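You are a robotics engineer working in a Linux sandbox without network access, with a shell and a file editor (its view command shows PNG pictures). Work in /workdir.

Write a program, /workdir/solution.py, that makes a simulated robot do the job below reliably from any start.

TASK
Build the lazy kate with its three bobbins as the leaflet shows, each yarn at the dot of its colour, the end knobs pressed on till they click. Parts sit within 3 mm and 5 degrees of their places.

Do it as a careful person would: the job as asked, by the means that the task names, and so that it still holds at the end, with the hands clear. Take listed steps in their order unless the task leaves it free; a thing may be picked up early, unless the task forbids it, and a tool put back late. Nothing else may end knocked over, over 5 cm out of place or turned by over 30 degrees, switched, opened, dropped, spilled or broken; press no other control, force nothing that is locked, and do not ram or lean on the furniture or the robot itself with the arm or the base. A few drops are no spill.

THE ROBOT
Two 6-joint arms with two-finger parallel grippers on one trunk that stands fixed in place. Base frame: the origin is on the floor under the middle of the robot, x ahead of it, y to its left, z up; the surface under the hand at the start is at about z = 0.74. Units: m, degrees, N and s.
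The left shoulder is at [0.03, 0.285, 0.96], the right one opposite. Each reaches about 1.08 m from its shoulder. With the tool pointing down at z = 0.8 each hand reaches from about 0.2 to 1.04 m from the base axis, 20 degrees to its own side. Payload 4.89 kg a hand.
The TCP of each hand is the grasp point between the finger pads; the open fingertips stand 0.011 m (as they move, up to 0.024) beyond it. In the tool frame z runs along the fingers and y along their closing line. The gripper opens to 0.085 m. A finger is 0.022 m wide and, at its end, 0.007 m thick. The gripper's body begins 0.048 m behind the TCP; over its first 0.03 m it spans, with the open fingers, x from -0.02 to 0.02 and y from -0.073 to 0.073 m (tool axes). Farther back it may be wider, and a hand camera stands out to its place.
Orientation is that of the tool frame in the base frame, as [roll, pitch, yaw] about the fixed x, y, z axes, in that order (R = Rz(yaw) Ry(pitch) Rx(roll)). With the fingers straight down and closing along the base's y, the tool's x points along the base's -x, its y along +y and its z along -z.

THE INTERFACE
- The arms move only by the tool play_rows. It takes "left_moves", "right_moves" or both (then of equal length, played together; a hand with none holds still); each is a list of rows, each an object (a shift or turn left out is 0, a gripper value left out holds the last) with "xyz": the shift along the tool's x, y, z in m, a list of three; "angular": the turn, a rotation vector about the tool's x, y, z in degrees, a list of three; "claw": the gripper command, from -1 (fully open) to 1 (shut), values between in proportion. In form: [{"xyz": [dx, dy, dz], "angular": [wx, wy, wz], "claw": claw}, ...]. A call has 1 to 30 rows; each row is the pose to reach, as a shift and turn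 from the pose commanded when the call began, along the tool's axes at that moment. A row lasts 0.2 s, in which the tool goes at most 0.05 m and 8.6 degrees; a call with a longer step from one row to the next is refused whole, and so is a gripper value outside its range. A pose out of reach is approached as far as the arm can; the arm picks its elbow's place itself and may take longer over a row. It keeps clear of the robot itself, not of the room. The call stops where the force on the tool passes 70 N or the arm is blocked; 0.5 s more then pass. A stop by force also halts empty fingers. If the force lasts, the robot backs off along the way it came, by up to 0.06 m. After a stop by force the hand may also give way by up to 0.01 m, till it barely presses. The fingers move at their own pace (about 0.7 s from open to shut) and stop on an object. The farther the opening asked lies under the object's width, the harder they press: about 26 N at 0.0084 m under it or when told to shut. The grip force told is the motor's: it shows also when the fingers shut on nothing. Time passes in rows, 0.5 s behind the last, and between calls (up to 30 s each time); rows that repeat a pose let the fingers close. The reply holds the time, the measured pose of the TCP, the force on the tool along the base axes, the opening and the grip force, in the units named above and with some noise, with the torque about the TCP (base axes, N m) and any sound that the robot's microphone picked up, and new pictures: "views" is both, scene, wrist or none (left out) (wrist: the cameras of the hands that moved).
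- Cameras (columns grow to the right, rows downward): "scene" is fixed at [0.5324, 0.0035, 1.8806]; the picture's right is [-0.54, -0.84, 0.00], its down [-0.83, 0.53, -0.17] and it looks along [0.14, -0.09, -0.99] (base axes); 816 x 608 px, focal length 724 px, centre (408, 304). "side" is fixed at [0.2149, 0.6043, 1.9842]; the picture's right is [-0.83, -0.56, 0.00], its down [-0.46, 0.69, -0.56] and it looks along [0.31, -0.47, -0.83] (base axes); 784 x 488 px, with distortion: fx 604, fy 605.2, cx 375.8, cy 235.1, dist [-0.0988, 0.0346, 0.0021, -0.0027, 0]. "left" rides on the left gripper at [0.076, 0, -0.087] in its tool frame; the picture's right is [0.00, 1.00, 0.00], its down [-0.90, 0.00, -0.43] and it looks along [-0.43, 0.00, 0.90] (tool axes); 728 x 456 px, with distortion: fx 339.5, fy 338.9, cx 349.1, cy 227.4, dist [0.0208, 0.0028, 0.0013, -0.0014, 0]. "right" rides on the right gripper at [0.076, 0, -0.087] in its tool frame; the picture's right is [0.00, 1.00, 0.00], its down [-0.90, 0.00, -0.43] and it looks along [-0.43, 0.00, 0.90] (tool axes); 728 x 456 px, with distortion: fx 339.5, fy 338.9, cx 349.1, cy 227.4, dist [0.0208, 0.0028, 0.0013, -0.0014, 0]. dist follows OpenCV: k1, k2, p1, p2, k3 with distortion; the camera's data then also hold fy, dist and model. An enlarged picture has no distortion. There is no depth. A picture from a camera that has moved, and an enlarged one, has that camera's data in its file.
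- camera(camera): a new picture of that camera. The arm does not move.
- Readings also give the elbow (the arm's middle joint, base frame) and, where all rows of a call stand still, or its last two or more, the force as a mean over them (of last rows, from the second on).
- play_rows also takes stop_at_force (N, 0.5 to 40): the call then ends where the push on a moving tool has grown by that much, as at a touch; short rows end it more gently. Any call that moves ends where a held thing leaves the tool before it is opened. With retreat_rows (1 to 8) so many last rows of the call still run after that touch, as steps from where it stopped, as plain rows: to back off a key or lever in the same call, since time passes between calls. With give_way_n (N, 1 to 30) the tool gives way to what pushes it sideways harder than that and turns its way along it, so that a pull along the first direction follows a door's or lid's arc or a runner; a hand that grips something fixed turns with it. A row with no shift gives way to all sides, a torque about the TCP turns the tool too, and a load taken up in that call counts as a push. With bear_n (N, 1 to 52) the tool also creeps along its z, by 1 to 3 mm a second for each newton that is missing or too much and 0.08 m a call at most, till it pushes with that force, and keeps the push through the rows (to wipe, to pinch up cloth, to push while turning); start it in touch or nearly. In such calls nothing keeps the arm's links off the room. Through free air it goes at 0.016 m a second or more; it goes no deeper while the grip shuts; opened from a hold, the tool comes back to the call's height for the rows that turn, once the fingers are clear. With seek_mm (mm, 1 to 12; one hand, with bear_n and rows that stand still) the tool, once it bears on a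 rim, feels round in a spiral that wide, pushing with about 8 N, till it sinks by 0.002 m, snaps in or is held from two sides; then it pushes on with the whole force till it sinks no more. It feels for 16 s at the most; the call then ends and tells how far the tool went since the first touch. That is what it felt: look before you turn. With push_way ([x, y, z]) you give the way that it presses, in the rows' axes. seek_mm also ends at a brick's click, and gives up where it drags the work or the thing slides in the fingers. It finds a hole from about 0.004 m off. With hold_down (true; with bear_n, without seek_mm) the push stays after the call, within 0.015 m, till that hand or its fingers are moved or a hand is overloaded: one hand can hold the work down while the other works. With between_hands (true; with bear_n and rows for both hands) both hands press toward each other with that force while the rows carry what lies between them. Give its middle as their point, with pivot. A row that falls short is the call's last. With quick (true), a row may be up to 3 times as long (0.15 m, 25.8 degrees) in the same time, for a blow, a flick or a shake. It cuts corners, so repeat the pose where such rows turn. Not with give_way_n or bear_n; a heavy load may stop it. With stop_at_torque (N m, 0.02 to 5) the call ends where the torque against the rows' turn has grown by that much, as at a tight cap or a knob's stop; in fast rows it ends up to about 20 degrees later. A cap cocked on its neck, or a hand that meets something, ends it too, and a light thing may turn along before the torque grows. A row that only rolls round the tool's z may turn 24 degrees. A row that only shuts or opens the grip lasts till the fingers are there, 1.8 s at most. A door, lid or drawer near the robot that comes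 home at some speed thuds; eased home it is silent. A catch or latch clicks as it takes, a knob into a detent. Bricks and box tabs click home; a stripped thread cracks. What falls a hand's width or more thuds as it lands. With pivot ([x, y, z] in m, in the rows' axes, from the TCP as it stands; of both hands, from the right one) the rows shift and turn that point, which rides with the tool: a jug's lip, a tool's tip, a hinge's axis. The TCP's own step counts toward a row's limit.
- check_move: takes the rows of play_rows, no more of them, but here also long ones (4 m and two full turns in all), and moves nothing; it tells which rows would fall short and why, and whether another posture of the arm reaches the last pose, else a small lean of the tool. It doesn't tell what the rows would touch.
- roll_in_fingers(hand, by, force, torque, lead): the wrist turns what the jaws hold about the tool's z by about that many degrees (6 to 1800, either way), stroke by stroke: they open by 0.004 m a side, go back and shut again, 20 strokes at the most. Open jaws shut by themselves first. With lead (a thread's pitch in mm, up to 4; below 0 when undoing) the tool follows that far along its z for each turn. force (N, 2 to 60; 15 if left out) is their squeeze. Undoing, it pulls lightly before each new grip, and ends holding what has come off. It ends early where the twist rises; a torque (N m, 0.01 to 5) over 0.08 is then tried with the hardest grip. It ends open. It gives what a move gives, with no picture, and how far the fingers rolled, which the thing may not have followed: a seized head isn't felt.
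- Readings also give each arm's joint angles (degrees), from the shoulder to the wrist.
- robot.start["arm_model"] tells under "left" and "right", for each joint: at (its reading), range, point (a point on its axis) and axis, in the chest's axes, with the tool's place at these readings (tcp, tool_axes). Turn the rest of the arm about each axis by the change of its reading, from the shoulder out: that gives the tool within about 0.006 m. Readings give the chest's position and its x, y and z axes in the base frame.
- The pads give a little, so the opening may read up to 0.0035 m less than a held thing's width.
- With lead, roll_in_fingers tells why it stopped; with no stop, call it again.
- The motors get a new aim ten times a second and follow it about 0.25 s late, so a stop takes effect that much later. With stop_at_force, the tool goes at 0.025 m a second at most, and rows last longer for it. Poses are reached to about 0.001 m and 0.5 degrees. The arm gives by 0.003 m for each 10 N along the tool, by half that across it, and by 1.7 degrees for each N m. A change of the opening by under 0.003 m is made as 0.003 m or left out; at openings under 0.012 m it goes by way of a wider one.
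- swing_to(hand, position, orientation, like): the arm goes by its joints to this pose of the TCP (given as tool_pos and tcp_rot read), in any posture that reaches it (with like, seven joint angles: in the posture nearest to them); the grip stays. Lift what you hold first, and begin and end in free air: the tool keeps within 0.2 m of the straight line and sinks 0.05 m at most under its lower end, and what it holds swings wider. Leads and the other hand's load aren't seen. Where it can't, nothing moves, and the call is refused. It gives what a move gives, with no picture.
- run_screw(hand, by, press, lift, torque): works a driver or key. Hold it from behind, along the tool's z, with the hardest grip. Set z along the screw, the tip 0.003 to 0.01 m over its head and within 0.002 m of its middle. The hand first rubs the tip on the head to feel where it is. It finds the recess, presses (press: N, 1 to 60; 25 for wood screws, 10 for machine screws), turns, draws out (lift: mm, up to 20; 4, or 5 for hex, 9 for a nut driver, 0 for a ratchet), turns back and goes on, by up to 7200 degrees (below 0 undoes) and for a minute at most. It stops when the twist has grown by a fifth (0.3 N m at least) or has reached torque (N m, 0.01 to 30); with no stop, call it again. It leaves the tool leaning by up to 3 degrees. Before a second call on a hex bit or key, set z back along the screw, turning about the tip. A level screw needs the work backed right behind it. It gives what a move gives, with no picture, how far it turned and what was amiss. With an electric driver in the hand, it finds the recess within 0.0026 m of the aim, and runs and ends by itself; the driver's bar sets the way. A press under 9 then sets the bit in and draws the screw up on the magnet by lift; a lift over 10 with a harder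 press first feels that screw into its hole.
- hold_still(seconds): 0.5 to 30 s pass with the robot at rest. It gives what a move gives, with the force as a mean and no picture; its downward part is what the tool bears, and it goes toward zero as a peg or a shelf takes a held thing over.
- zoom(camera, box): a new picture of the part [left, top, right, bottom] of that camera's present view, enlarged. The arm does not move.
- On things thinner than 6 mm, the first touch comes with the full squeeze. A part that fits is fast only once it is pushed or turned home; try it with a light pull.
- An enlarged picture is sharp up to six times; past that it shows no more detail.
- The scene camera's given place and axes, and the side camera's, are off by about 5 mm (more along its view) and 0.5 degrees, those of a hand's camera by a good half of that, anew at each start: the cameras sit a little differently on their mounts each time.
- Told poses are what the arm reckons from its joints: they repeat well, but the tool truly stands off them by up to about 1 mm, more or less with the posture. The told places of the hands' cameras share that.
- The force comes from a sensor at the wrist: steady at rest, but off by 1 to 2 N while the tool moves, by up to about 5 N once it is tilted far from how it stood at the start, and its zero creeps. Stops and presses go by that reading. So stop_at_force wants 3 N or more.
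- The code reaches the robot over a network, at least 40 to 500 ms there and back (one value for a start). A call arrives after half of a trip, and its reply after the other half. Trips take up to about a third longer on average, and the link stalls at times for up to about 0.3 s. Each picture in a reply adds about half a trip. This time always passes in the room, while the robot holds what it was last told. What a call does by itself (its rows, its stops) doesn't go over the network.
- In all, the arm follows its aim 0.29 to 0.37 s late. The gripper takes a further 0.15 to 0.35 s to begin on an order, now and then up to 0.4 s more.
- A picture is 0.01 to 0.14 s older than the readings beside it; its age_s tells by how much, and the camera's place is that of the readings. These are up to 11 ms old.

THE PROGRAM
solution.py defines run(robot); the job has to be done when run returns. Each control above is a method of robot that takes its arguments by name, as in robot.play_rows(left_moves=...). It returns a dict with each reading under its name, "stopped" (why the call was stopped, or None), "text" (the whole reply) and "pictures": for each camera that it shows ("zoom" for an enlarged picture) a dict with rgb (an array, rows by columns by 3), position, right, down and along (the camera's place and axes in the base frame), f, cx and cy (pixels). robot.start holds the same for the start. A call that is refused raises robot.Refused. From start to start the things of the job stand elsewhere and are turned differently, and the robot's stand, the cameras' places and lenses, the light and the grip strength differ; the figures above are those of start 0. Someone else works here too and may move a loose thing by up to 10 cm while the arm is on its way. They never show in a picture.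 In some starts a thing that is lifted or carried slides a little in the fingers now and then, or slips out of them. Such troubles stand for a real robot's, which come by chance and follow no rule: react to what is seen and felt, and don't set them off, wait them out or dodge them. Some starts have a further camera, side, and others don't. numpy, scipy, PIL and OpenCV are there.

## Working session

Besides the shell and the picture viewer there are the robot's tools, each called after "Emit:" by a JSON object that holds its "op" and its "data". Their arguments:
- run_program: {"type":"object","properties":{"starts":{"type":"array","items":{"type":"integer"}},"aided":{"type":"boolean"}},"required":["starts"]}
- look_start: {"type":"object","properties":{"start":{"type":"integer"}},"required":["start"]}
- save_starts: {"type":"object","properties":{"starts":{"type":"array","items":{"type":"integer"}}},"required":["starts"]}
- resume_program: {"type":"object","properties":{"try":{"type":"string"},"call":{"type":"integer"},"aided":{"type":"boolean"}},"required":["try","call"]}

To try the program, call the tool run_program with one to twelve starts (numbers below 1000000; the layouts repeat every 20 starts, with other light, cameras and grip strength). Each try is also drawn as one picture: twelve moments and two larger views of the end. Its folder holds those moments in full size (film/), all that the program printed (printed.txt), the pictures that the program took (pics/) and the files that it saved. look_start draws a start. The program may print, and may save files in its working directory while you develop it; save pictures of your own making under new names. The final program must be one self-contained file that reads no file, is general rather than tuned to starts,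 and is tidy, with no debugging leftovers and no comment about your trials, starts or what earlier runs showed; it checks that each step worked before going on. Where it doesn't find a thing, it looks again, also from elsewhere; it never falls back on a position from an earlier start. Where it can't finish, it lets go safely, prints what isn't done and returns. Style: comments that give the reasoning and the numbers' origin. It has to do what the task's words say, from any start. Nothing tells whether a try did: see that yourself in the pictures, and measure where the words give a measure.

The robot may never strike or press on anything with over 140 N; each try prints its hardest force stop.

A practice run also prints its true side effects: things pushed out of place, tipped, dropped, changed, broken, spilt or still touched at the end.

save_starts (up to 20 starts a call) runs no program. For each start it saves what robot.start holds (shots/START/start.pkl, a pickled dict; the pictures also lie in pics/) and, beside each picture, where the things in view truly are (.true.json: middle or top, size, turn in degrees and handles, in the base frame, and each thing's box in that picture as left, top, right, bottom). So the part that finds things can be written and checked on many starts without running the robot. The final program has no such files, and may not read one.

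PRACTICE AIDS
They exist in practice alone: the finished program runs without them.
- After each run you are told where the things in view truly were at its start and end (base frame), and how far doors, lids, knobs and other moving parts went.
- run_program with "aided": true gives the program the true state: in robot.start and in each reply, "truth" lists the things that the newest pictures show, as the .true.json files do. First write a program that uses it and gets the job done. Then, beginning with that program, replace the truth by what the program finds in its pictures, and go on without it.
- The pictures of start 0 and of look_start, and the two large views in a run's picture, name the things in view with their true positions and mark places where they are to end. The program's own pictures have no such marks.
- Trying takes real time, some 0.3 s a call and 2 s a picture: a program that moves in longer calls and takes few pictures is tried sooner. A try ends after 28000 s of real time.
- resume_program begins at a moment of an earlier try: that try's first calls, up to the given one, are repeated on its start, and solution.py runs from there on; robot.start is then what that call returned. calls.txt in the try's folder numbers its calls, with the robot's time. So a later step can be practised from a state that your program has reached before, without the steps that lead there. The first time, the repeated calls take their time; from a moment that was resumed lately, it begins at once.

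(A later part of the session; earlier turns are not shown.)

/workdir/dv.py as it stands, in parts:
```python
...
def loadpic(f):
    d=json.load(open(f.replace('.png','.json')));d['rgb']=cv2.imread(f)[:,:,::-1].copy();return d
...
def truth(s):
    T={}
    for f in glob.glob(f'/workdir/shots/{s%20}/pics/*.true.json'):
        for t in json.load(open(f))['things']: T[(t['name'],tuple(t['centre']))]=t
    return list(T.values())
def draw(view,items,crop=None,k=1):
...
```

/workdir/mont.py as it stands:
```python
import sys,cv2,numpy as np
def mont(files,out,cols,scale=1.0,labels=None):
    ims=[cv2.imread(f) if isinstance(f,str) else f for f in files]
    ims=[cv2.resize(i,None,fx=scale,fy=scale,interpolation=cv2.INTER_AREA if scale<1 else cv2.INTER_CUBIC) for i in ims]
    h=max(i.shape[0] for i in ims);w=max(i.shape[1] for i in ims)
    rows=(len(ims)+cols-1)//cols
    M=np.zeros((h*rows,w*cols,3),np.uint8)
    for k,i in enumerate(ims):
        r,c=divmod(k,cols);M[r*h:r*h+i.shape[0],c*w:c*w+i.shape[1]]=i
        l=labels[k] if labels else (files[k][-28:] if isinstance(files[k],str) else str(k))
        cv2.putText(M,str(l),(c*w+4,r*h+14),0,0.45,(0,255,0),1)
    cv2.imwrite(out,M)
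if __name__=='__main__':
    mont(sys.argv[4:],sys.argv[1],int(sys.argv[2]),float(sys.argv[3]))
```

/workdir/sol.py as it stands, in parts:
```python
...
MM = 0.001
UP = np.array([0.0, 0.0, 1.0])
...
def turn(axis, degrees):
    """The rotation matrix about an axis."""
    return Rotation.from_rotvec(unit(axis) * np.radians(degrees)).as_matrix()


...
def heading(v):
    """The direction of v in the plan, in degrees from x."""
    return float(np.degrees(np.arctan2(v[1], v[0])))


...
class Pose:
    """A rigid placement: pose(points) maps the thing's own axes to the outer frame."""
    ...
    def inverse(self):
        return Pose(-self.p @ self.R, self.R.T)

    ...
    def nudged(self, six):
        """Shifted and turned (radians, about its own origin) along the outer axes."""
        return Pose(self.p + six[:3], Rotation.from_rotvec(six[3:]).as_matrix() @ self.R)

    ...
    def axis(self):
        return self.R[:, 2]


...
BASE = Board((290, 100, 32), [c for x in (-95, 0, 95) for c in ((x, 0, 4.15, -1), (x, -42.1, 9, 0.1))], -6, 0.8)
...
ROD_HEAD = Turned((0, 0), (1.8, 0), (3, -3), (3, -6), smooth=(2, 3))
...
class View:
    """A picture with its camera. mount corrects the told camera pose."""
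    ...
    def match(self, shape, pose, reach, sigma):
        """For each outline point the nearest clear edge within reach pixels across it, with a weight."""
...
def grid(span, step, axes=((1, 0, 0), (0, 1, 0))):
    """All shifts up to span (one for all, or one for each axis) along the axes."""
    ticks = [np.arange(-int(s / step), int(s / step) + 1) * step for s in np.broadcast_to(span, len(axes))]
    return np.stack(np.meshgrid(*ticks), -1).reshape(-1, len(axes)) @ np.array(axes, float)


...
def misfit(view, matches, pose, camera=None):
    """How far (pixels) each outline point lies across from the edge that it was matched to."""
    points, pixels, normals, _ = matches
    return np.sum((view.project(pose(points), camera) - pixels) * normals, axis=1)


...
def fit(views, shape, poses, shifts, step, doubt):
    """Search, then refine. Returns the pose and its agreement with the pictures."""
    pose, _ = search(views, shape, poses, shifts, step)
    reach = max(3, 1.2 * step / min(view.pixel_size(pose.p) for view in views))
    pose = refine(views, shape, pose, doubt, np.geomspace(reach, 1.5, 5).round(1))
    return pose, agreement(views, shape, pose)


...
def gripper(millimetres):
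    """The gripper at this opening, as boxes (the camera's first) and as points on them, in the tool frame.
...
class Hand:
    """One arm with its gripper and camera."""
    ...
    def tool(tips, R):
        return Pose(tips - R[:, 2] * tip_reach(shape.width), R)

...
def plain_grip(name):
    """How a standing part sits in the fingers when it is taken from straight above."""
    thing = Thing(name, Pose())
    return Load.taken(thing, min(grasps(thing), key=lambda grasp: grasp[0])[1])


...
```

View /workdir/m.png

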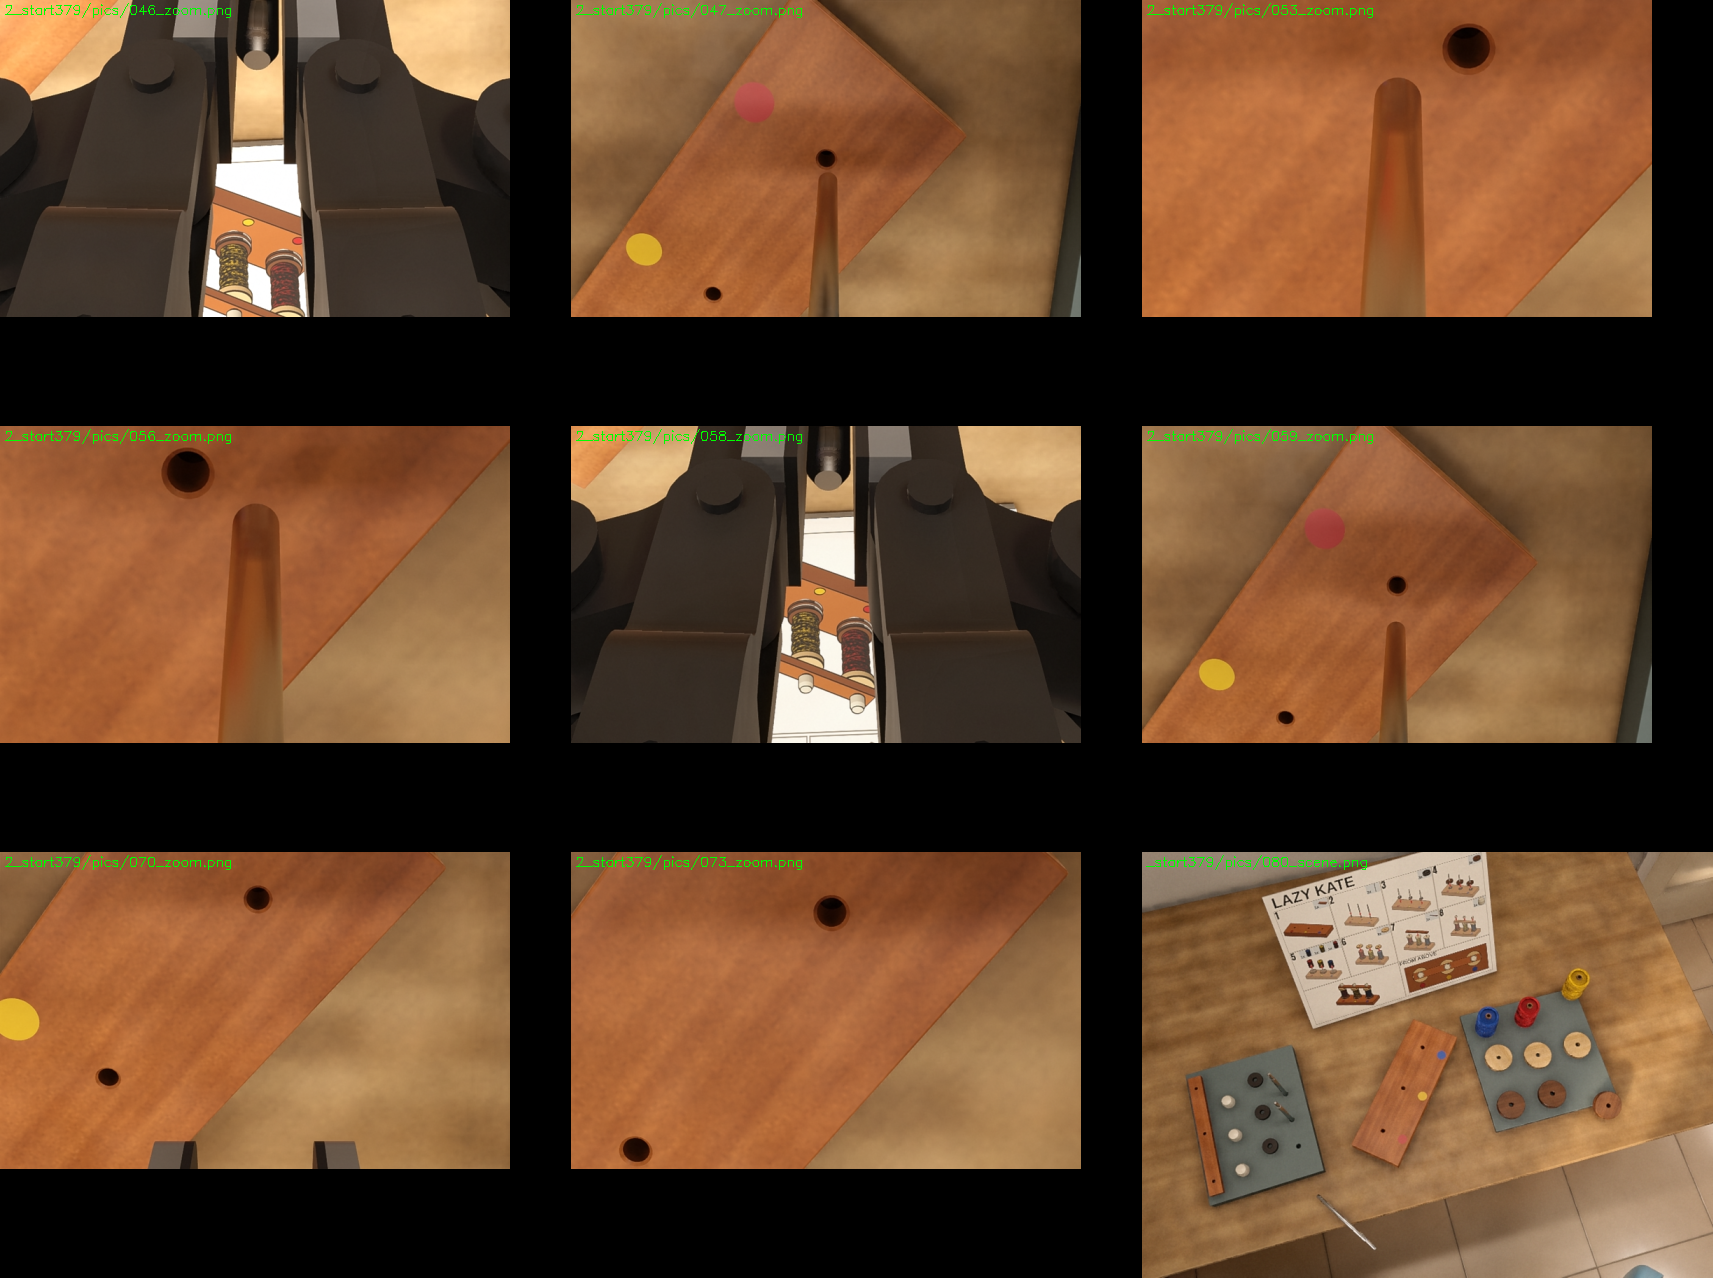

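```bash
cd /workdir && cat > t_379.py <<'E'
from dv import *
from sol import *
from mont import mont
D='runs/052_start379/pics/'
def cal(files,base):
    views=[View(loadpic(D+f)) for f in files];matches=[]
    for v in views:
        seen,score=fit([v],BASE,[base],grid(10*MM,1.5*MM),1.5*MM,[5*MM]*3+[.5,.5,1]);matches.append(v.match(BASE,seen,1.5,0.7))
    un=lambda x:(Pose().nudged(x[:6]),base.nudged(np.r_[x[6:9],0,0,x[9]]))
    def err(x):
        m,p=un(x);return np.concatenate([misfit(v,k,p,v.told*m)*np.sqrt(k[3]) for v,k in zip(views,matches)])
    b=least_squares(err,np.zeros(10),loss='soft_l1',f_scale=0.2,x_scale=1e-3);return b.x,un(b.x)
t=[t for t in truth(19) if 'base' in t['name']][0];Q=turn(UP,t['yaw']);B=Pose(np.r_[t['centre'][:2],0.772]+Q@[0,0.006,0],Q)
x,(mount,base)=cal(['021_zoom.png','023_zoom.png','026_zoom.png','028_zoom.png','031_zoom.png'],B)
print('x',x[:6].tolist(),'base',base.p.tolist(),heading(base.R[:,0]))
s=pickle.load(open('shots/19/start.pkl','rb'));h=Hand(type('R',(),{'start':s})(),'left');eye=h.eye
ims=[]
for f in ('046','058','110'):
    v=View(loadpic(D+f+'_zoom.png'),mount);tool=v.told*eye.inverse();held=tool*plain_grip('rod').pose
    print(f,'tool',tool.p,np.degrees(tool.axis[:2]))
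    v.blockers=[(box,tool*at) for box,at in gripper(8)[0][4:]]
    for span in (22,34):
        shifts=grid(np.array([1.8,span])*MM,0.25*MM,[tool.R[:,1],held.axis])
        pose,score=fit([v],ROD_HEAD,[held],shifts,0.25*MM,[0.2*MM]*3+[0]*3)
        print('  ',span,((tool.inverse()*pose).p*1000).round(1),round(score,2),'plain',plain_grip('rod').pose.p*1000)
    ims.append(draw(v,[(ROD_HEAD,pose)]))
mont(ims,'m.png',3,0.8)
E
python t_379.py; cat x9.py
```

```text
x [0.00231297121670322, -0.0038856006347339532, -0.0012491304937890435, -0.004256828013026396, -0.0013023540160060623, -0.0016020764076578404] base [0.6609576926045393, -0.07845308781255733, 0.7719659875428452] -39.17728278361002
046 tool [ 0.5886 -0.0196  0.9494] [-0.2     0.1427]
   22 [ -0.   -0.8 -35.5] 0.25 plain [  0.       0.     -28.0351]
   34 [ 0.   0.7 -4. ] 0.48 plain [  0.       0.     -28.0351]
058 tool [ 0.5867 -0.0196  0.9528] [ 3.6445 -0.056 ]
   22 [  0.   -0.7 -29.3] 0.26 plain [  0.       0.     -28.0351]
   34 [ 0.   0.9 -4. ] 0.48 plain [  0.       0.     -28.0351]
110 tool [ 0.5878 -0.0181  0.9516] [-0.0412 -0.0983]
   22 [ -0.    1.3 -21.8] 0.3 plain [  0.       0.     -28.0351]
   34 [ -0.    1.3 -21.8] 0.3 plain [  0.       0.     -28.0351]
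CASES={100.6:('033_start241',2),341.2:('033_start242',2),331.0:('033_start244',1),205.5:('033_start249',2),426.6:('033_start252',2),625.1:('033_start256',1)}
import re,glob,json
def _resume_build(self):
    now=self.robot.start['time'];RUN,MORE=next(v for k,v in CASES.items() if abs(k-now)<3)
    adds=[];t=0
    for l in open(f'/workdir/runs/{RUN}/log.txt'):
        m=re.match(r'   [lr] ([\d.]+) ',l)
        if m and float(m.group(1))>now+0.2: break
        if l.startswith('== add'):
            a=tuple(eval(l[7:]))
            if a not in adds: adds.append(a)
    self.persist(self.prepare)
    f=sorted(glob.glob(f'/workdir/runs/{RUN}/pics/*_scene.png'))[2];d=json.load(open(f[:-3]+'json'));d['rgb']=cv2.imread(f)[:,:,::-1]
    self.untouched=View(d,self.scene_mount)
    for name,place in adds[:-1]:
        self.table.built[name,place]=Pose(PLACES[place]+TOPS[name.split()[-1]]*UP)
    self.look_round(1,adds[-1][0])
    todo=[adds[-1]]+[p for k in TOPS for p in self.parts(k) if p not in adds]
    for name,place in todo[:MORE]:
        self.persist(self.add,name,place)
        if name=='knob': self.persist(self.press,name,place)
Job.build=_resume_build
FAVOURED_YAWS=(0,0,30,-30,0,60)
```

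View /workdir/m.png

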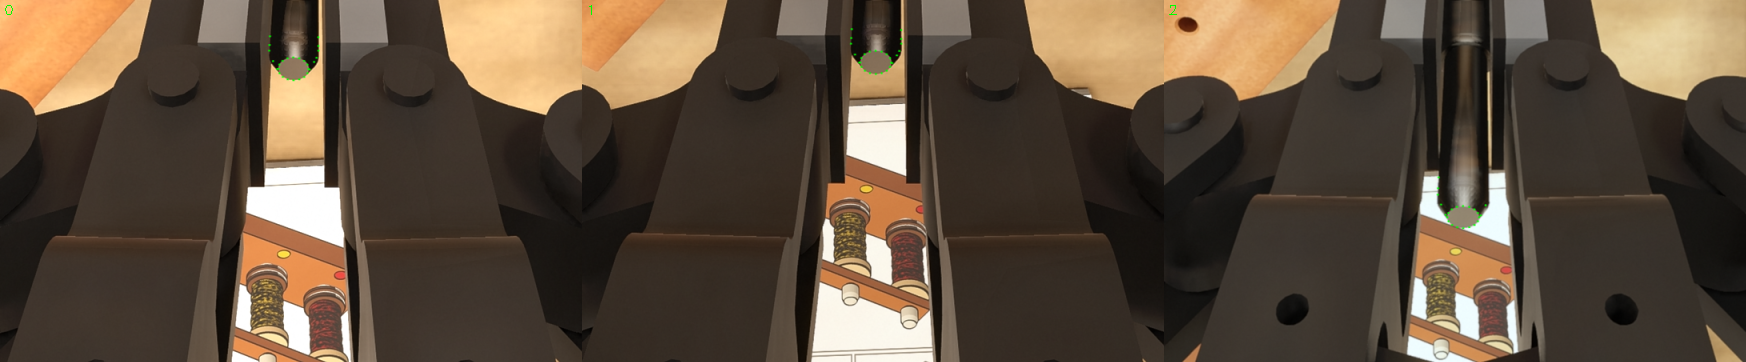

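```bash
cd /workdir && cmp solution.py sol_049_final.py && wc -l src/*.py && cat t_379.py
```

```text
   104 src/a_head.py
   184 src/b_shapes.py
   234 src/c_view.py
   346 src/d_survey.py
   228 src/e_hand.py
   749 src/f_job.py
    81 src/z_log.py
  1926 total
from dv import *
from sol import *
from mont import mont
D='runs/052_start379/pics/'
def cal(files,base):
    views=[View(loadpic(D+f)) for f in files];matches=[]
    for v in views:
        seen,score=fit([v],BASE,[base],grid(10*MM,1.5*MM),1.5*MM,[5*MM]*3+[.5,.5,1]);matches.append(v.match(BASE,seen,1.5,0.7))
    un=lambda x:(Pose().nudged(x[:6]),base.nudged(np.r_[x[6:9],0,0,x[9]]))
    def err(x):
        m,p=un(x);return np.concatenate([misfit(v,k,p,v.told*m)*np.sqrt(k[3]) for v,k in zip(views,matches)])
    b=least_squares(err,np.zeros(10),loss='soft_l1',f_scale=0.2,x_scale=1e-3);return b.x,un(b.x)
t=[t for t in truth(19) if 'base' in t['name']][0];Q=turn(UP,t['yaw']);B=Pose(np.r_[t['centre'][:2],0.772]+Q@[0,0.006,0],Q)
x,(mount,base)=cal(['021_zoom.png','023_zoom.png','026_zoom.png','028_zoom.png','031_zoom.png'],B)
print('x',x[:6].tolist(),'base',base.p.tolist(),heading(base.R[:,0]))
s=pickle.load(open('shots/19/start.pkl','rb'));h=Hand(type('R',(),{'start':s})(),'left');eye=h.eye
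ims=[]
for f in ('046','058','110'):
    v=View(loadpic(D+f+'_zoom.png'),mount);tool=v.told*eye.inverse();held=tool*plain_grip('rod').pose
    print(f,'tool',tool.p,np.degrees(tool.axis[:2]))
    v.blockers=[(box,tool*at) for box,at in gripper(8)[0][4:]]
    for span in (22,34):
        shifts=grid(np.array([1.8,span])*MM,0.25*MM,[tool.R[:,1],held.axis])
        pose,score=fit([v],ROD_HEAD,[held],shifts,0.25*MM,[0.2*MM]*3+[0]*3)
        print('  ',span,((tool.inverse()*pose).p*1000).round(1),round(score,2),'plain',plain_grip('rod').pose.p*1000)
    ims.append(draw(v,[(ROD_HEAD,pose)]))
mont(ims,'m.png',3,0.8)
```

```bash
cd /workdir && cat src/f_job.py | head -420
```

```text
# ----------------------------------------------------------------- the job

# The leaflet's steps in their order, with how high each layer's top ends over the base. The bar
# rests on the rods' shoulders, 3 mm clear of the flanges.
TOPS = {kind: top * MM for kind, top in
        dict(rod=131, washer=9, whorl=23, core=93, flange=103, bar=118, knob=141).items()}
BITES = {"rod": 52 * MM, "core": 25 * MM, "knob": 18 * MM, "bar": 10 * MM}     # how far the fingertips reach down it
SAFE_HEIGHT = 0.19          # over the table: the finished kate is 169 mm high
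SPARE = 12 * MM             # by so much the fingers open wider than a part
SEEN = 0.2                  # the agreement from which a thing counts as seen; a fit to nothing gives half of that
FAVOURED_YAWS = 0, 0, 30, -30, 0, 60, -60, 0       # one for each attempt at a step, to try it from other sides too


def parking(hand):
    """Out of the other arm's way and of the scene camera's view of the base. A load stays over the table."""
    if hand.load:
        return Pose([0.62, 0.45 * hand.outward, 1.08], hand.aim.R)
    return Pose([0.33, 0.55 * hand.outward, 1.12], pointing_down(0))


def grasps(thing, favoured=0):
    """The ways to take a thing: (cost, tool pose). Leaning, and turning from the favoured yaw, cost a little."""
    shape = thing.shape

    def tool(tips, R):
        return Pose(tips - R[:, 2] * tip_reach(shape.width), R)

    def corner(lean):
        """How far a leaning finger's corner hangs below the middle of its tip."""
        return HALF_FINGER * abs(np.sin(np.radians(lean)))

    if thing.lies:
        # Leaning 45 degrees toward its top, the hand can stand it up. From above it can only move it.
        # A rod is too thin for leaning fingers.
        ways = [(0, 0, 45, min(22 * MM, shape.height / 2))] + [(0, 180, 45, shape.height - 22 * MM)] * (shape is CORE)
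        ways += [(6 + abs(lean) / 10 + rank, half, lean, shape.height / 2 + off * MM)
                 for half in (0, 180) for lean in (0, -20, 20)
                 for rank, off in enumerate((0, 30, 55, -30, -55) if shape is ROD else (0,))]
        toward = heading(thing.pose.axis) if thing.pose.axis[2] > -0.9 else 0       # upside down, any way will do
        for cost, half, lean, below_top in ways:
            R = pointing_down(toward + half, lean)
            room = shape.radius - 1.5 * MM - corner(lean)
            if abs(heading(-R[:, 0])) <= 110 and room > 0:
                yield cost, tool(thing.pose(-below_top * UP) + R[:, 2] * min(14 * MM, room / -R[2, 2]), R)
        return
    along, askew = half_turn(heading(thing.pose.R[:, 0])), swing(UP, thing.pose.axis)
    # The bar is taken off its middle, toward the hand's camera, which then sees an end hole.
    yaws, offs = ([along], (18, 41, 64)) if thing.kind == "bar" else (range(-110, 111, 10), (0,))
    for yaw, off, lean in itertools.product(yaws, offs, (0, -15, 15, -30, 30)):
        # The fingers' lower corner stays 2 mm over what the thing stands on.
        bite = min(BITES.get(thing.kind, 1), shape.height - 2 * MM - corner(lean))
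        R = askew @ pointing_down(yaw, lean)
        # The hand comes straight down, so its fingers should close level even on a thing that leans.
        if bite > 4 * MM and (thing.kind != "bar" or abs(R[2, 1]) < 0.2):
            cost = abs(yaw - favoured) / 60 + abs(lean) / 5 + (off - offs[0]) / 10 + 20 * abs(R[2, 1])
            yield cost, tool(thing.pose(-bite * UP) - askew @ turn(UP, yaw)[:, 0] * off * MM, R)


def attitudes(thing):
    """How a thing that was seen from afar may truly be turned: the likely ways, and the others."""
    if thing.kind == "bar":     # it rests on a broad or a narrow side, or else against or across something
        def turns(*ranges):
            return [turn(UP, heading(thing.pose.R[:, 0]) + yaw) @ turn([0, 1, 0], pitch) @ turn([1, 0, 0], roll)
                    for yaw, pitch, roll in itertools.product(*ranges)]

        return turns(range(-8, 9), [0], [0, 90]), turns(range(-6, 7, 2), range(-10, 11, 5), range(0, 180, 30))
    likely = [turn(UP, by) @ thing.pose.R for by in range(-8, 9, 4)] if thing.lies else [np.eye(3), thing.pose.R]
    # A rod may lean in its socket, a knob may lie or be upside down, and the rest may lean on a board's edge.
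    tilts = {"rod": (1.5,), "knob": (90, 179)}.get(thing.kind, (10, 20, 30, 45, 60, 75, 90))
    return likely, [turn(UP, way) @ turn([0, 1, 0], tilt)
                    for tilt in tilts for way in range(0, 360, 15 if 40 < tilt < 140 else 30)]


def plain_grip(name):
    """How a standing part sits in the fingers when it is taken from straight above."""
    thing = Thing(name, Pose())
    return Load.taken(thing, min(grasps(thing), key=lambda grasp: grasp[0])[1])


def opening_for(thing):
    return min(thing.shape.width + SPARE, FULL_OPEN)


class Job:
    """The whole build, with both hands."""

    def __init__(self, robot):
        self.robot = robot
        # A picture that shows nothing of what is sought may also leave a sum with no answer.
        self.mishaps = Setback, robot.Refused, ValueError, IndexError, cv2.error
        self.left, self.right = self.hands = [Hand(robot, "left"), Hand(robot, "right")]
        self.table = Table()
        self.scene_mount = Pose()
        self.untouched = None   # the scene camera's view before any part was taken
        self.yarns = []         # the dots' colours, place by place
        self.favoured = 0       # the yaw that the hands take where they are free to choose
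        self.aimed_at = None    # the part last carried toward its place
        self.clicked = set()    # the places whose knobs were heard to click

    # Getting about

    def travel(self, hand, *targets, opening=None):
        """Straight up, across over everything, and down through the targets."""
        self.park(self.other(hand))
        self.fly(hand, *targets, opening=opening)

    def other(self, hand):
        return self.left if hand is self.right else self.right

    def fly(self, hand, *targets, opening=None):
        """The same, wherever the other hand is. The way rises until it clears the leaflet too."""
        ends, leaflet = (hand.aim, targets[0]), self.table.leaflet
        height = max(self.safe_level(hand, end) for end in ends)
        while True:
            over = [hand.within_reach(end.raised(max(0, height - end.p[2]))) for end in ends]
            way = [over[0].nudged(k * over[0].offset_to(over[1])) for k in np.linspace(0.1, 0.9, 9)]
            if height > 1.1 or not leaflet or all(clearance(tool, FULL_OPEN, [leaflet]) > 20 * MM for tool in way):
                break
            height += 30 * MM
        legs = [[via] * int(via.p[2] > end.p[2] + 3 * MM) for via, end in zip(over, ends)]
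        yaws = [heading(-end.R[:, 0]) for end in ends]
        # The last joint cannot turn through the half turn, so a wide turn is led the other way round.
        halfway = [Pose(way[4].p, pointing_down(np.mean(yaws)))] * int(abs(yaws[1] - yaws[0]) > 150)
        legs = [*legs[0], *halfway, *legs[1], *targets]
        if hand.aim.p[2] < height - 40 * MM:        # ease off the surface, or out of a socket
            hand.move(hand.aim.raised(24 * MM), *legs, step=[12 * MM] + [FAST] * len(legs), opening=opening)
        else:
            hand.move(*legs, opening=opening)

    def safe_level(self, hand, tool):
        """The TCP's height at which the fingers and their load, turned like tool, pass over everything."""
        lowest = (hand.load.hull @ tool.R[2]).min() if hand.load else 0
        return self.table.level + SAFE_HEIGHT + max(tip_reach(0), 10 * MM - lowest)

    def park(self, hand):
        if np.linalg.norm(hand.pose.p - parking(hand).p) > 30 * MM:
            self.fly(hand, parking(hand))

    def holder(self):
        return next((hand for hand in self.hands if hand.load), None)

    # Finding the base and the parts

    def scene(self):
        """The scene camera's view, with both arms out of it."""
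        for hand in self.hands:
            self.park(hand)
        return View(self.robot.camera(camera="scene")["pictures"]["scene"], self.scene_mount)

    def hand_charts(self):
        """Wide views from the hands, for what the scene camera does not show."""
        for hand, x, y in itertools.product(self.hands, (0.62, 0.8), (0.4, 0.1)):
            self.travel(hand, hand.within_reach(Pose([x, y * hand.outward, self.table.level + 0.34], pointing_down(0))))
            yield Chart(hand.look())

    def prepare(self):
        """Measure the base and, on it, how each camera truly sits. Then list the parts."""
        self.table = table = Table()
        for chart in itertools.chain([Chart(self.scene())], self.hand_charts()):
            table.leaflet = table.leaflet or chart.leaflet(table.level)
            table.find_base(chart)
            if table.base:
                break
        else:
            raise Setback("the base is not to be seen")
        views = self.calibrate(self.right) + self.calibrate(self.left)
        table.level = table.base.p[2] - BASE.height

        # Of the three dots, blue has the most blue against red, and yellow the least blue against green.
        dots = table.base(DOTS)
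        tints = np.median([tint_of(view.sample(view.blurred(1.5), view.project(dots))) for view in views], axis=0)
        blue, yellow = np.argmax(tints[:, 1] - tints[:, 0]), np.argmin(tints[:, 1])
        if blue == yellow or np.ptp(tints[:, 1]) < 0.5:
            raise Setback("the dots' colours are unclear")
        self.yarns = ["blue" if place == blue else "yellow" if place == yellow else "red" for place in range(3)]

        # The scene camera's told place and axes are off by about 5 mm and 0.5 degrees, which is 10 mm at the table.
        view, doubt = self.scene(), [10 * MM, 10 * MM, 15 * MM, 0.5, 0.5, 1]
        seen, score = fit([view], BASE, [table.base], grid(24 * MM, 2 * MM), 2 * MM, doubt)
        if score > SEEN:
            view.camera = table.base * seen.inverse() * view.camera
            self.scene_mount = view.told.inverse() * view.camera
        self.untouched = view
        table.survey(Chart(view))

    def calibrate(self, hand):
        """Five views of the base, from different sides and angles, fix both its pose and the camera's mount."""
        base, views, matches = self.table.base, [], []
        for yaw, lean, off in ((0, 0, 17), (-70, 0, 17), (0, 20, 10), (70, 0, 17), (0, -20, 22)):
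            first = not views       # it is taken from farther off and searched more widely, as the base is unsure yet
            tool = camera_on(base.p, pointing_down(yaw, lean), 0.34 if first else 0.28, off)
            self.travel(hand, hand.within_reach(tool), opening=FULL_OPEN)
            view = hand.look(base.p, 0.15 if first else 0.11)
            turns = [by + half for by in (-3, -1.5, 0, 1.5, 3) for half in (0, 180)] if first else [0]
            poses = [resting(BASE, turn(UP, by) @ base.R, base(BASE.middle), base.p[2] - BASE.height) for by in turns]
            shifts = grid((24 if first else 10) * MM, 1.5 * MM)
            seen, score = fit([view], BASE, poses, shifts, 1.5 * MM, [5 * MM] * 3 + [0.5, 0.5, 1])
            if score < SEEN:
                raise Setback("the base is not where it was")
            if first:
                base = Pose(seen.p, turn(UP, heading(seen.R[:, 0])))
            views.append(view)
            matches.append(view.match(BASE, seen, 1.5, 0.7))

        def unpack(x):
            return Pose().nudged(x[:6]), base.nudged(np.r_[x[6:9], 0, 0, x[9]])

        def errors(x):
            mount, pose = unpack(x)
            return np.concatenate([misfit(view, m, pose, view.told * mount) * np.sqrt(m[3])
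                                   for view, m in zip(views, matches)])

        best = least_squares(errors, np.zeros(10), loss="soft_l1", f_scale=0.2, x_scale=1e-3)
        if np.median(abs(best.fun)) > 0.8:      # pixels; views that agree leave about 0.3
            raise Setback("the views of the base disagree")
        hand.mount, self.table.base = unpack(best.x)
        return views

    def sight_base(self, hand, point, margin):
        """Correct the base's place from a picture of the part round this point."""
        base, *built = self.table.kate()
        view = hand.look(point, margin)
        view.blockers += [(thing.shape, thing.pose) for thing in built]
        poses = [base.pose.nudged(np.radians([0, 0, 0, 0, 0, by])) for by in (0, -2, 2)]
        pose, score = fit([view], BASE, poses, grid(12 * MM, 1.2 * MM), 1.2 * MM, [3 * MM, 3 * MM, 0, 0, 0, 2])
        if score < SEEN:
            raise Setback("the base is not where it was")
        self.table.base = pose

    def look_round(self, attempt, name):
        """After a setback nothing is taken to be where it was.

        The scene camera looks first. If it misses a part, or if the setbacks go on, the hands look too."""
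        table, holder, base = self.table, self.holder(), self.table.base
        chart = Chart(self.scene())
        table.find_base(chart)
        if not holder:
            table.survey(chart)
            if SHAPES[name] in DISCS and table.lacks(name, 0.3):
                table.note(table.find_fallen(chart, self.untouched, name))
        if not holder and (attempt % 3 == 0 or table.lacks(name, PLAUSIBLE)):
            for chart in self.hand_charts():
                table.supplement(chart, [name])
        if table.base is not base or attempt % 3 == 2:
            hand, yaw = holder or self.nearest(table.base.p), half_turn(heading(table.base.R[:, 1]))
            self.travel(hand, hand.within_reach(camera_on(table.base.p, pointing_down(yaw), 0.45, 8)))
            self.sight_base(hand, table.base.p, 0.16)

    def nearest(self, point):
        return min(self.hands, key=lambda hand: np.linalg.norm(hand.pose.p - point))

    def locate(self, views, thing, span):
        """A loose thing's pose from close views. Which level it rests on, and how, is tried out too."""
        name, middle = "bar" if thing.kind == "bar" else thing.name, thing.middle
        shape, floors = SHAPES[name], self.table.floors(middle, 25 * MM)
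        if name == "rod":
            shape, floors = rod_top(ROD.height - SOCKET_DEPTH), [self.table.level + THICK_TRAY.height]
            middle = thing.pose(shape.middle)

        def guesses(turns):
            for R, floor in itertools.product(turns, floors):
                height = resting(shape, R, middle, floor)(shape.middle)[2]
                yield resting(shape, R, views[0].at_height(middle, height), floor)

        likely, others = attitudes(thing)
        step = min(MM, shape.width / 16)        # or a rod's tip is taken for its shoulder
        pose, score = fit(views, shape, guesses(likely), grid(span, step), step, [2 * MM, 2 * MM, MM, 1, 1, 3])

        # A wrong attitude still fits part of the bar's edges, and most of a knob's or of a disc's near a board's edge.
        sure = 0.5 if shape is BAR else 1 if shape is KNOB or shape in DISCS and len(floors) > 1 else 1.5 * SEEN
        if score < sure:
            step = np.clip(shape.width / 30, 0.5 * MM, 1.5 * MM)
            other = fit(views, shape, guesses(others), grid(span, step), step, [3 * MM] * 3 + [8] * 3)
            if other[1] > 1.15 * score:     # so many more guesses fit a little better by chance alone
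                pose, score = other
        if score < SEEN:
            raise Setback(f"the {name} is not where it was")
        found = Thing(name, pose, thing.score).top_up()
        if angle_between(found.pose.axis, UP) < (1 if name == "rod" else 4):     # within the fit's noise
            found = Thing(found.name, Pose(found.pose.p, swing(found.pose.axis, UP) @ found.pose.R), found.score)
        return found

    def locate_lying_rod(self, hand, thing):
        """Its ends lie where the lines of sight from two places, 70 mm to either side of it, meet."""
        across, sightings = unit(np.cross(UP, thing.pose.axis)), []
        # Each attempt looks from elsewhere, and so has other things behind the rod.
        over = hand.aim.shifted((across + thing.pose.axis) * self.favoured * 0.6 * MM)
        for side in (-1, 1):
            hand.move(hand.within_reach(over.shifted(across * side * 70 * MM)))
            view = hand.look(thing.hull, 45 * MM)
            sightings.append((view.camera.p, *streak(view, thing)))
        eyes, ends, thicknesses = map(np.array, zip(*sightings))
        head, foot = [crossing(eyes, ends[:, end]) for end in np.argsort(thicknesses.sum(axis=0))]
        if abs(np.linalg.norm(head - foot) - ROD.height) > 8 * MM:
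            raise Setback("the rod is not where it was")
        # What it mirrors seems to lie over its axis, so it is let down until it touches something.
        line = np.linspace(head, foot, 40)
        gap = min(other.distance(line).min() for other in self.table.things()) - ROD.radius
        top = line.mean(axis=0) + unit(head - foot) * ROD.height / 2 - np.clip(gap, 0, 4 * MM) * UP
        return Thing("rod", Pose(top, swing(UP, head - foot)), thing.score)

    # Taking and putting down

    def options(self, hand, thing, place):
        """The grasps as (rating, gap to other things, tool pose), the best first.

        A gap under 7 mm counts against a grasp, and so does an arm that is stretched, here or at the thing's place."""
        others = [other for other in self.table.things() if other.distance(thing.middle) < 0.25]
        rated = []
        for cost, tool in sorted(grasps(thing, self.favoured), key=lambda grasp: grasp[0]):
            if rated and cost > min(option[0] for option in rated) + 3.1:
                break
            gap = clearance(tool, opening_for(thing), others)
            stretch = hand.overreach(tool)
            if not thing.lies:
                stretch += self.stance(hand, Load.taken(thing, tool), place)[0]
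            elif thing.shape is ROD:
                stretch += self.stance(self.other(hand), plain_grip("rod"), place)[0]
            rated.append((cost + stretch / (2 * MM) + max(0, 7 - gap / MM) + 10 * (gap < MM), gap, tool))
        return sorted(rated, key=lambda option: option[0])

    def pick(self, name, place):
        """Go to the likeliest such part, measure it from high up and again from just above, and grip it."""
        table, thing = self.table, self.table.visit(name)
        if thing is None:
            raise Setback(f"no {name} is to be seen")
        leftward = (thing.middle - table.base.p)[1]     # all else alike, each hand serves its own side
        hand = min(self.hands, key=lambda hand: self.options(hand, thing, place)[0][0] - 5 * hand.outward * leftward)
        self.park(self.other(hand))

        def approach():
            """The best grasp that is in reach, its gap, and the poses just over it and high over it."""
            reachable = (option for option in self.options(hand, thing, place) if hand.reaches(option[2]))
            _, gap, grasp = next(reachable, (0, 0, Pose(thing.middle, pointing_down(0))))
            tips = gripper(round(opening_for(thing) / MM))[1]
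            hover = grasp.raised(thing.hull[:, 2].max() + 12 * MM - grasp(tips)[:, 2].min())
            high = hover.raised(max(0.11, self.safe_level(hand, hover) - hover.p[2]))
            return grasp, gap, hover, hand.within_reach(high)

        def hover_over():
            (grasp, gap, hover, high), opening = approach(), opening_for(thing)
            if gap < 0.8 * MM or clearance(hover, opening, table.things()) < 2 * MM:
                self.draw_out(thing)
                raise Setback(f"the {name} had to be drawn into the open")
            astray = np.linalg.norm(hand.aim.offset_to(hover) * [1, 1, 0, 0.2, 0.2, 0.2])
            if astray > 1.5 * MM or hand.aim.p[2] > hover.p[2] + 10 * MM or abs(hand.opening - opening) > 4 * MM:
                hand.move(*[high] * int(astray > 20 * MM), hover, opening=opening)
            return grasp

        high = approach()[3]
        if high.R[2, 0] < -0.3:     # with the camera's side so low, it would look past the thing
            high = hand.within_reach(Pose(high.p, pointing_down(heading(-high.R[:, 0]))))
        if clearance(high, opening_for(thing), table.things()) < 2 * MM:
            raise Setback(f"what looked like a {name} is behind the leaflet")
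        self.travel(hand, high, opening=opening_for(thing))
        if thing.lies and name == "rod":
            thing = self.locate_lying_rod(hand, thing)
        else:
            views = [hand.look(thing.hull, 20 * MM)]
            if name == "bar":       # a view along it tells little of its height, so one from the side is added
                across = high.R[:, 1] * np.sign(high.R[:, 1] @ (hand.shoulder * [1, 0, 1] - high.p))
                hand.move(hand.within_reach(high.shifted(70 * MM * across)))
                views.append(hand.look(thing.hull, 20 * MM))
            thing = self.locate(views, thing, 14 * MM)
        if name != "rod":       # from close by a rod mirrors the dark hand, and shows worse
            hover_over()
            close = hand.look(thing.hull, 8 * MM)
            if close.hidden(thing.hull, [(built.shape, built.pose) for built in table.kate()[1:]]).mean() < 0.3:
                thing = self.locate(views + [close], thing, 4 * MM)
        self.grip(hand, thing, hover_over())
        return hand

    def grip(self, hand, thing, grasp):
        """Feel the way down to the grasp, and shut the fingers on the thing."""
        table = self.table
        hand.move(grasp, step=5 * MM, stop_at_force=8)
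        if hand.pose.p[2] > grasp.p[2] + 3 * MM:
            raise Setback(f"the fingers met something on their way to the {thing.name}")
        hand.move(hand.aim, opening=0)
        if not hand.grips(thing.shape):
            hand.move(hand.aim, opening=opening_for(thing))
            raise Setback(f"the fingers did not close on the {thing.name}")
        hand.load = Load.taken(thing, hand.pose)
        table.visited.pop()
        # A part that has fallen close to a bobbin is first moved aside, or it would take the bobbin up with it.
        way_up = thing.hull + np.arange(0, SAFE_HEIGHT, 8 * MM)[:, None, None] * UP
        if any(built.distance(way_up).min() < 4 * MM for built in table.kate()[1:]):
            hand.move(hand.aim.shifted(20 * MM * table.open_way(thing, range(0, 360, 15)) + 3 * MM * UP), step=5 * MM)

    def draw_out(self, thing):
        """Where no grasp has room or is in reach, the shut fingertips bear on the part and slide it into the open."""
        things, axis = self.table.things(), thing.pose.axis
        top = thing.middle + UP / max(np.hypot(*axis[:2]) / thing.shape.half[1], abs(axis[2]) / thing.shape.half[2])
        # Across its axis, a part that lies or stands on its rim would only roll.
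        way = 50 * MM * self.table.open_way(thing, heading(axis) + np.arange(0, 360, 15 if abs(axis[2]) > 0.8 else 180))
        touches = []
        for yaw, lean in itertools.product(range(-105, 106, 15), (0, -25, 25, -45, 45)):
            ends = [pressing(point, yaw, lean) for point in (top, top + way)]
            gap = min(clearance(end, 0, things) for end in ends)
            cost = abs(yaw) / 60 + abs(lean) / 10 + max(0, 12 - gap / MM)
            if gap > 2 * MM:
                touches += [(cost + max(map(hand.overreach, ends)) / (2 * MM), hand, ends[0]) for hand in self.hands]
        for _, hand, tool in sorted(touches, key=lambda touch: touch[0]):
            if hand.reaches(tool):
                self.travel(hand, tool.raised(30 * MM), opening=0)
                hand.move(tool.raised(-8 * MM), step=2.5 * MM, stop_at_force=4)
                # The part may lie propped on a washer, and so be met that much sooner.
                if hand.pose.p[2] - tool.p[2] > thing.hull[:, 2].max() - top[2] + 8 * MM:
                    raise Setback(f"the fingers met something on their way to the {thing.name}")
                hand.move(hand.aim.shifted(way), step=4 * MM, bear_n=5, push_way=(-hand.aim.R[2]).tolist())
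                return
        raise Setback(f"the hands cannot get at the {thing.name}")

    def release(self, hand):
        """Open, and rise clear. A finger that the bar leans on is first drawn out from under it."""
        load, hand.load = hand.load, None
        clear = hand.aim.shifted(24 * MM * (-hand.aim.axis if load.shape is TIPPED_BAR else UP))
        high = hand.within_reach(clear.raised(max(26 * MM, self.safe_level(hand, clear) - clear.p[2])))
```

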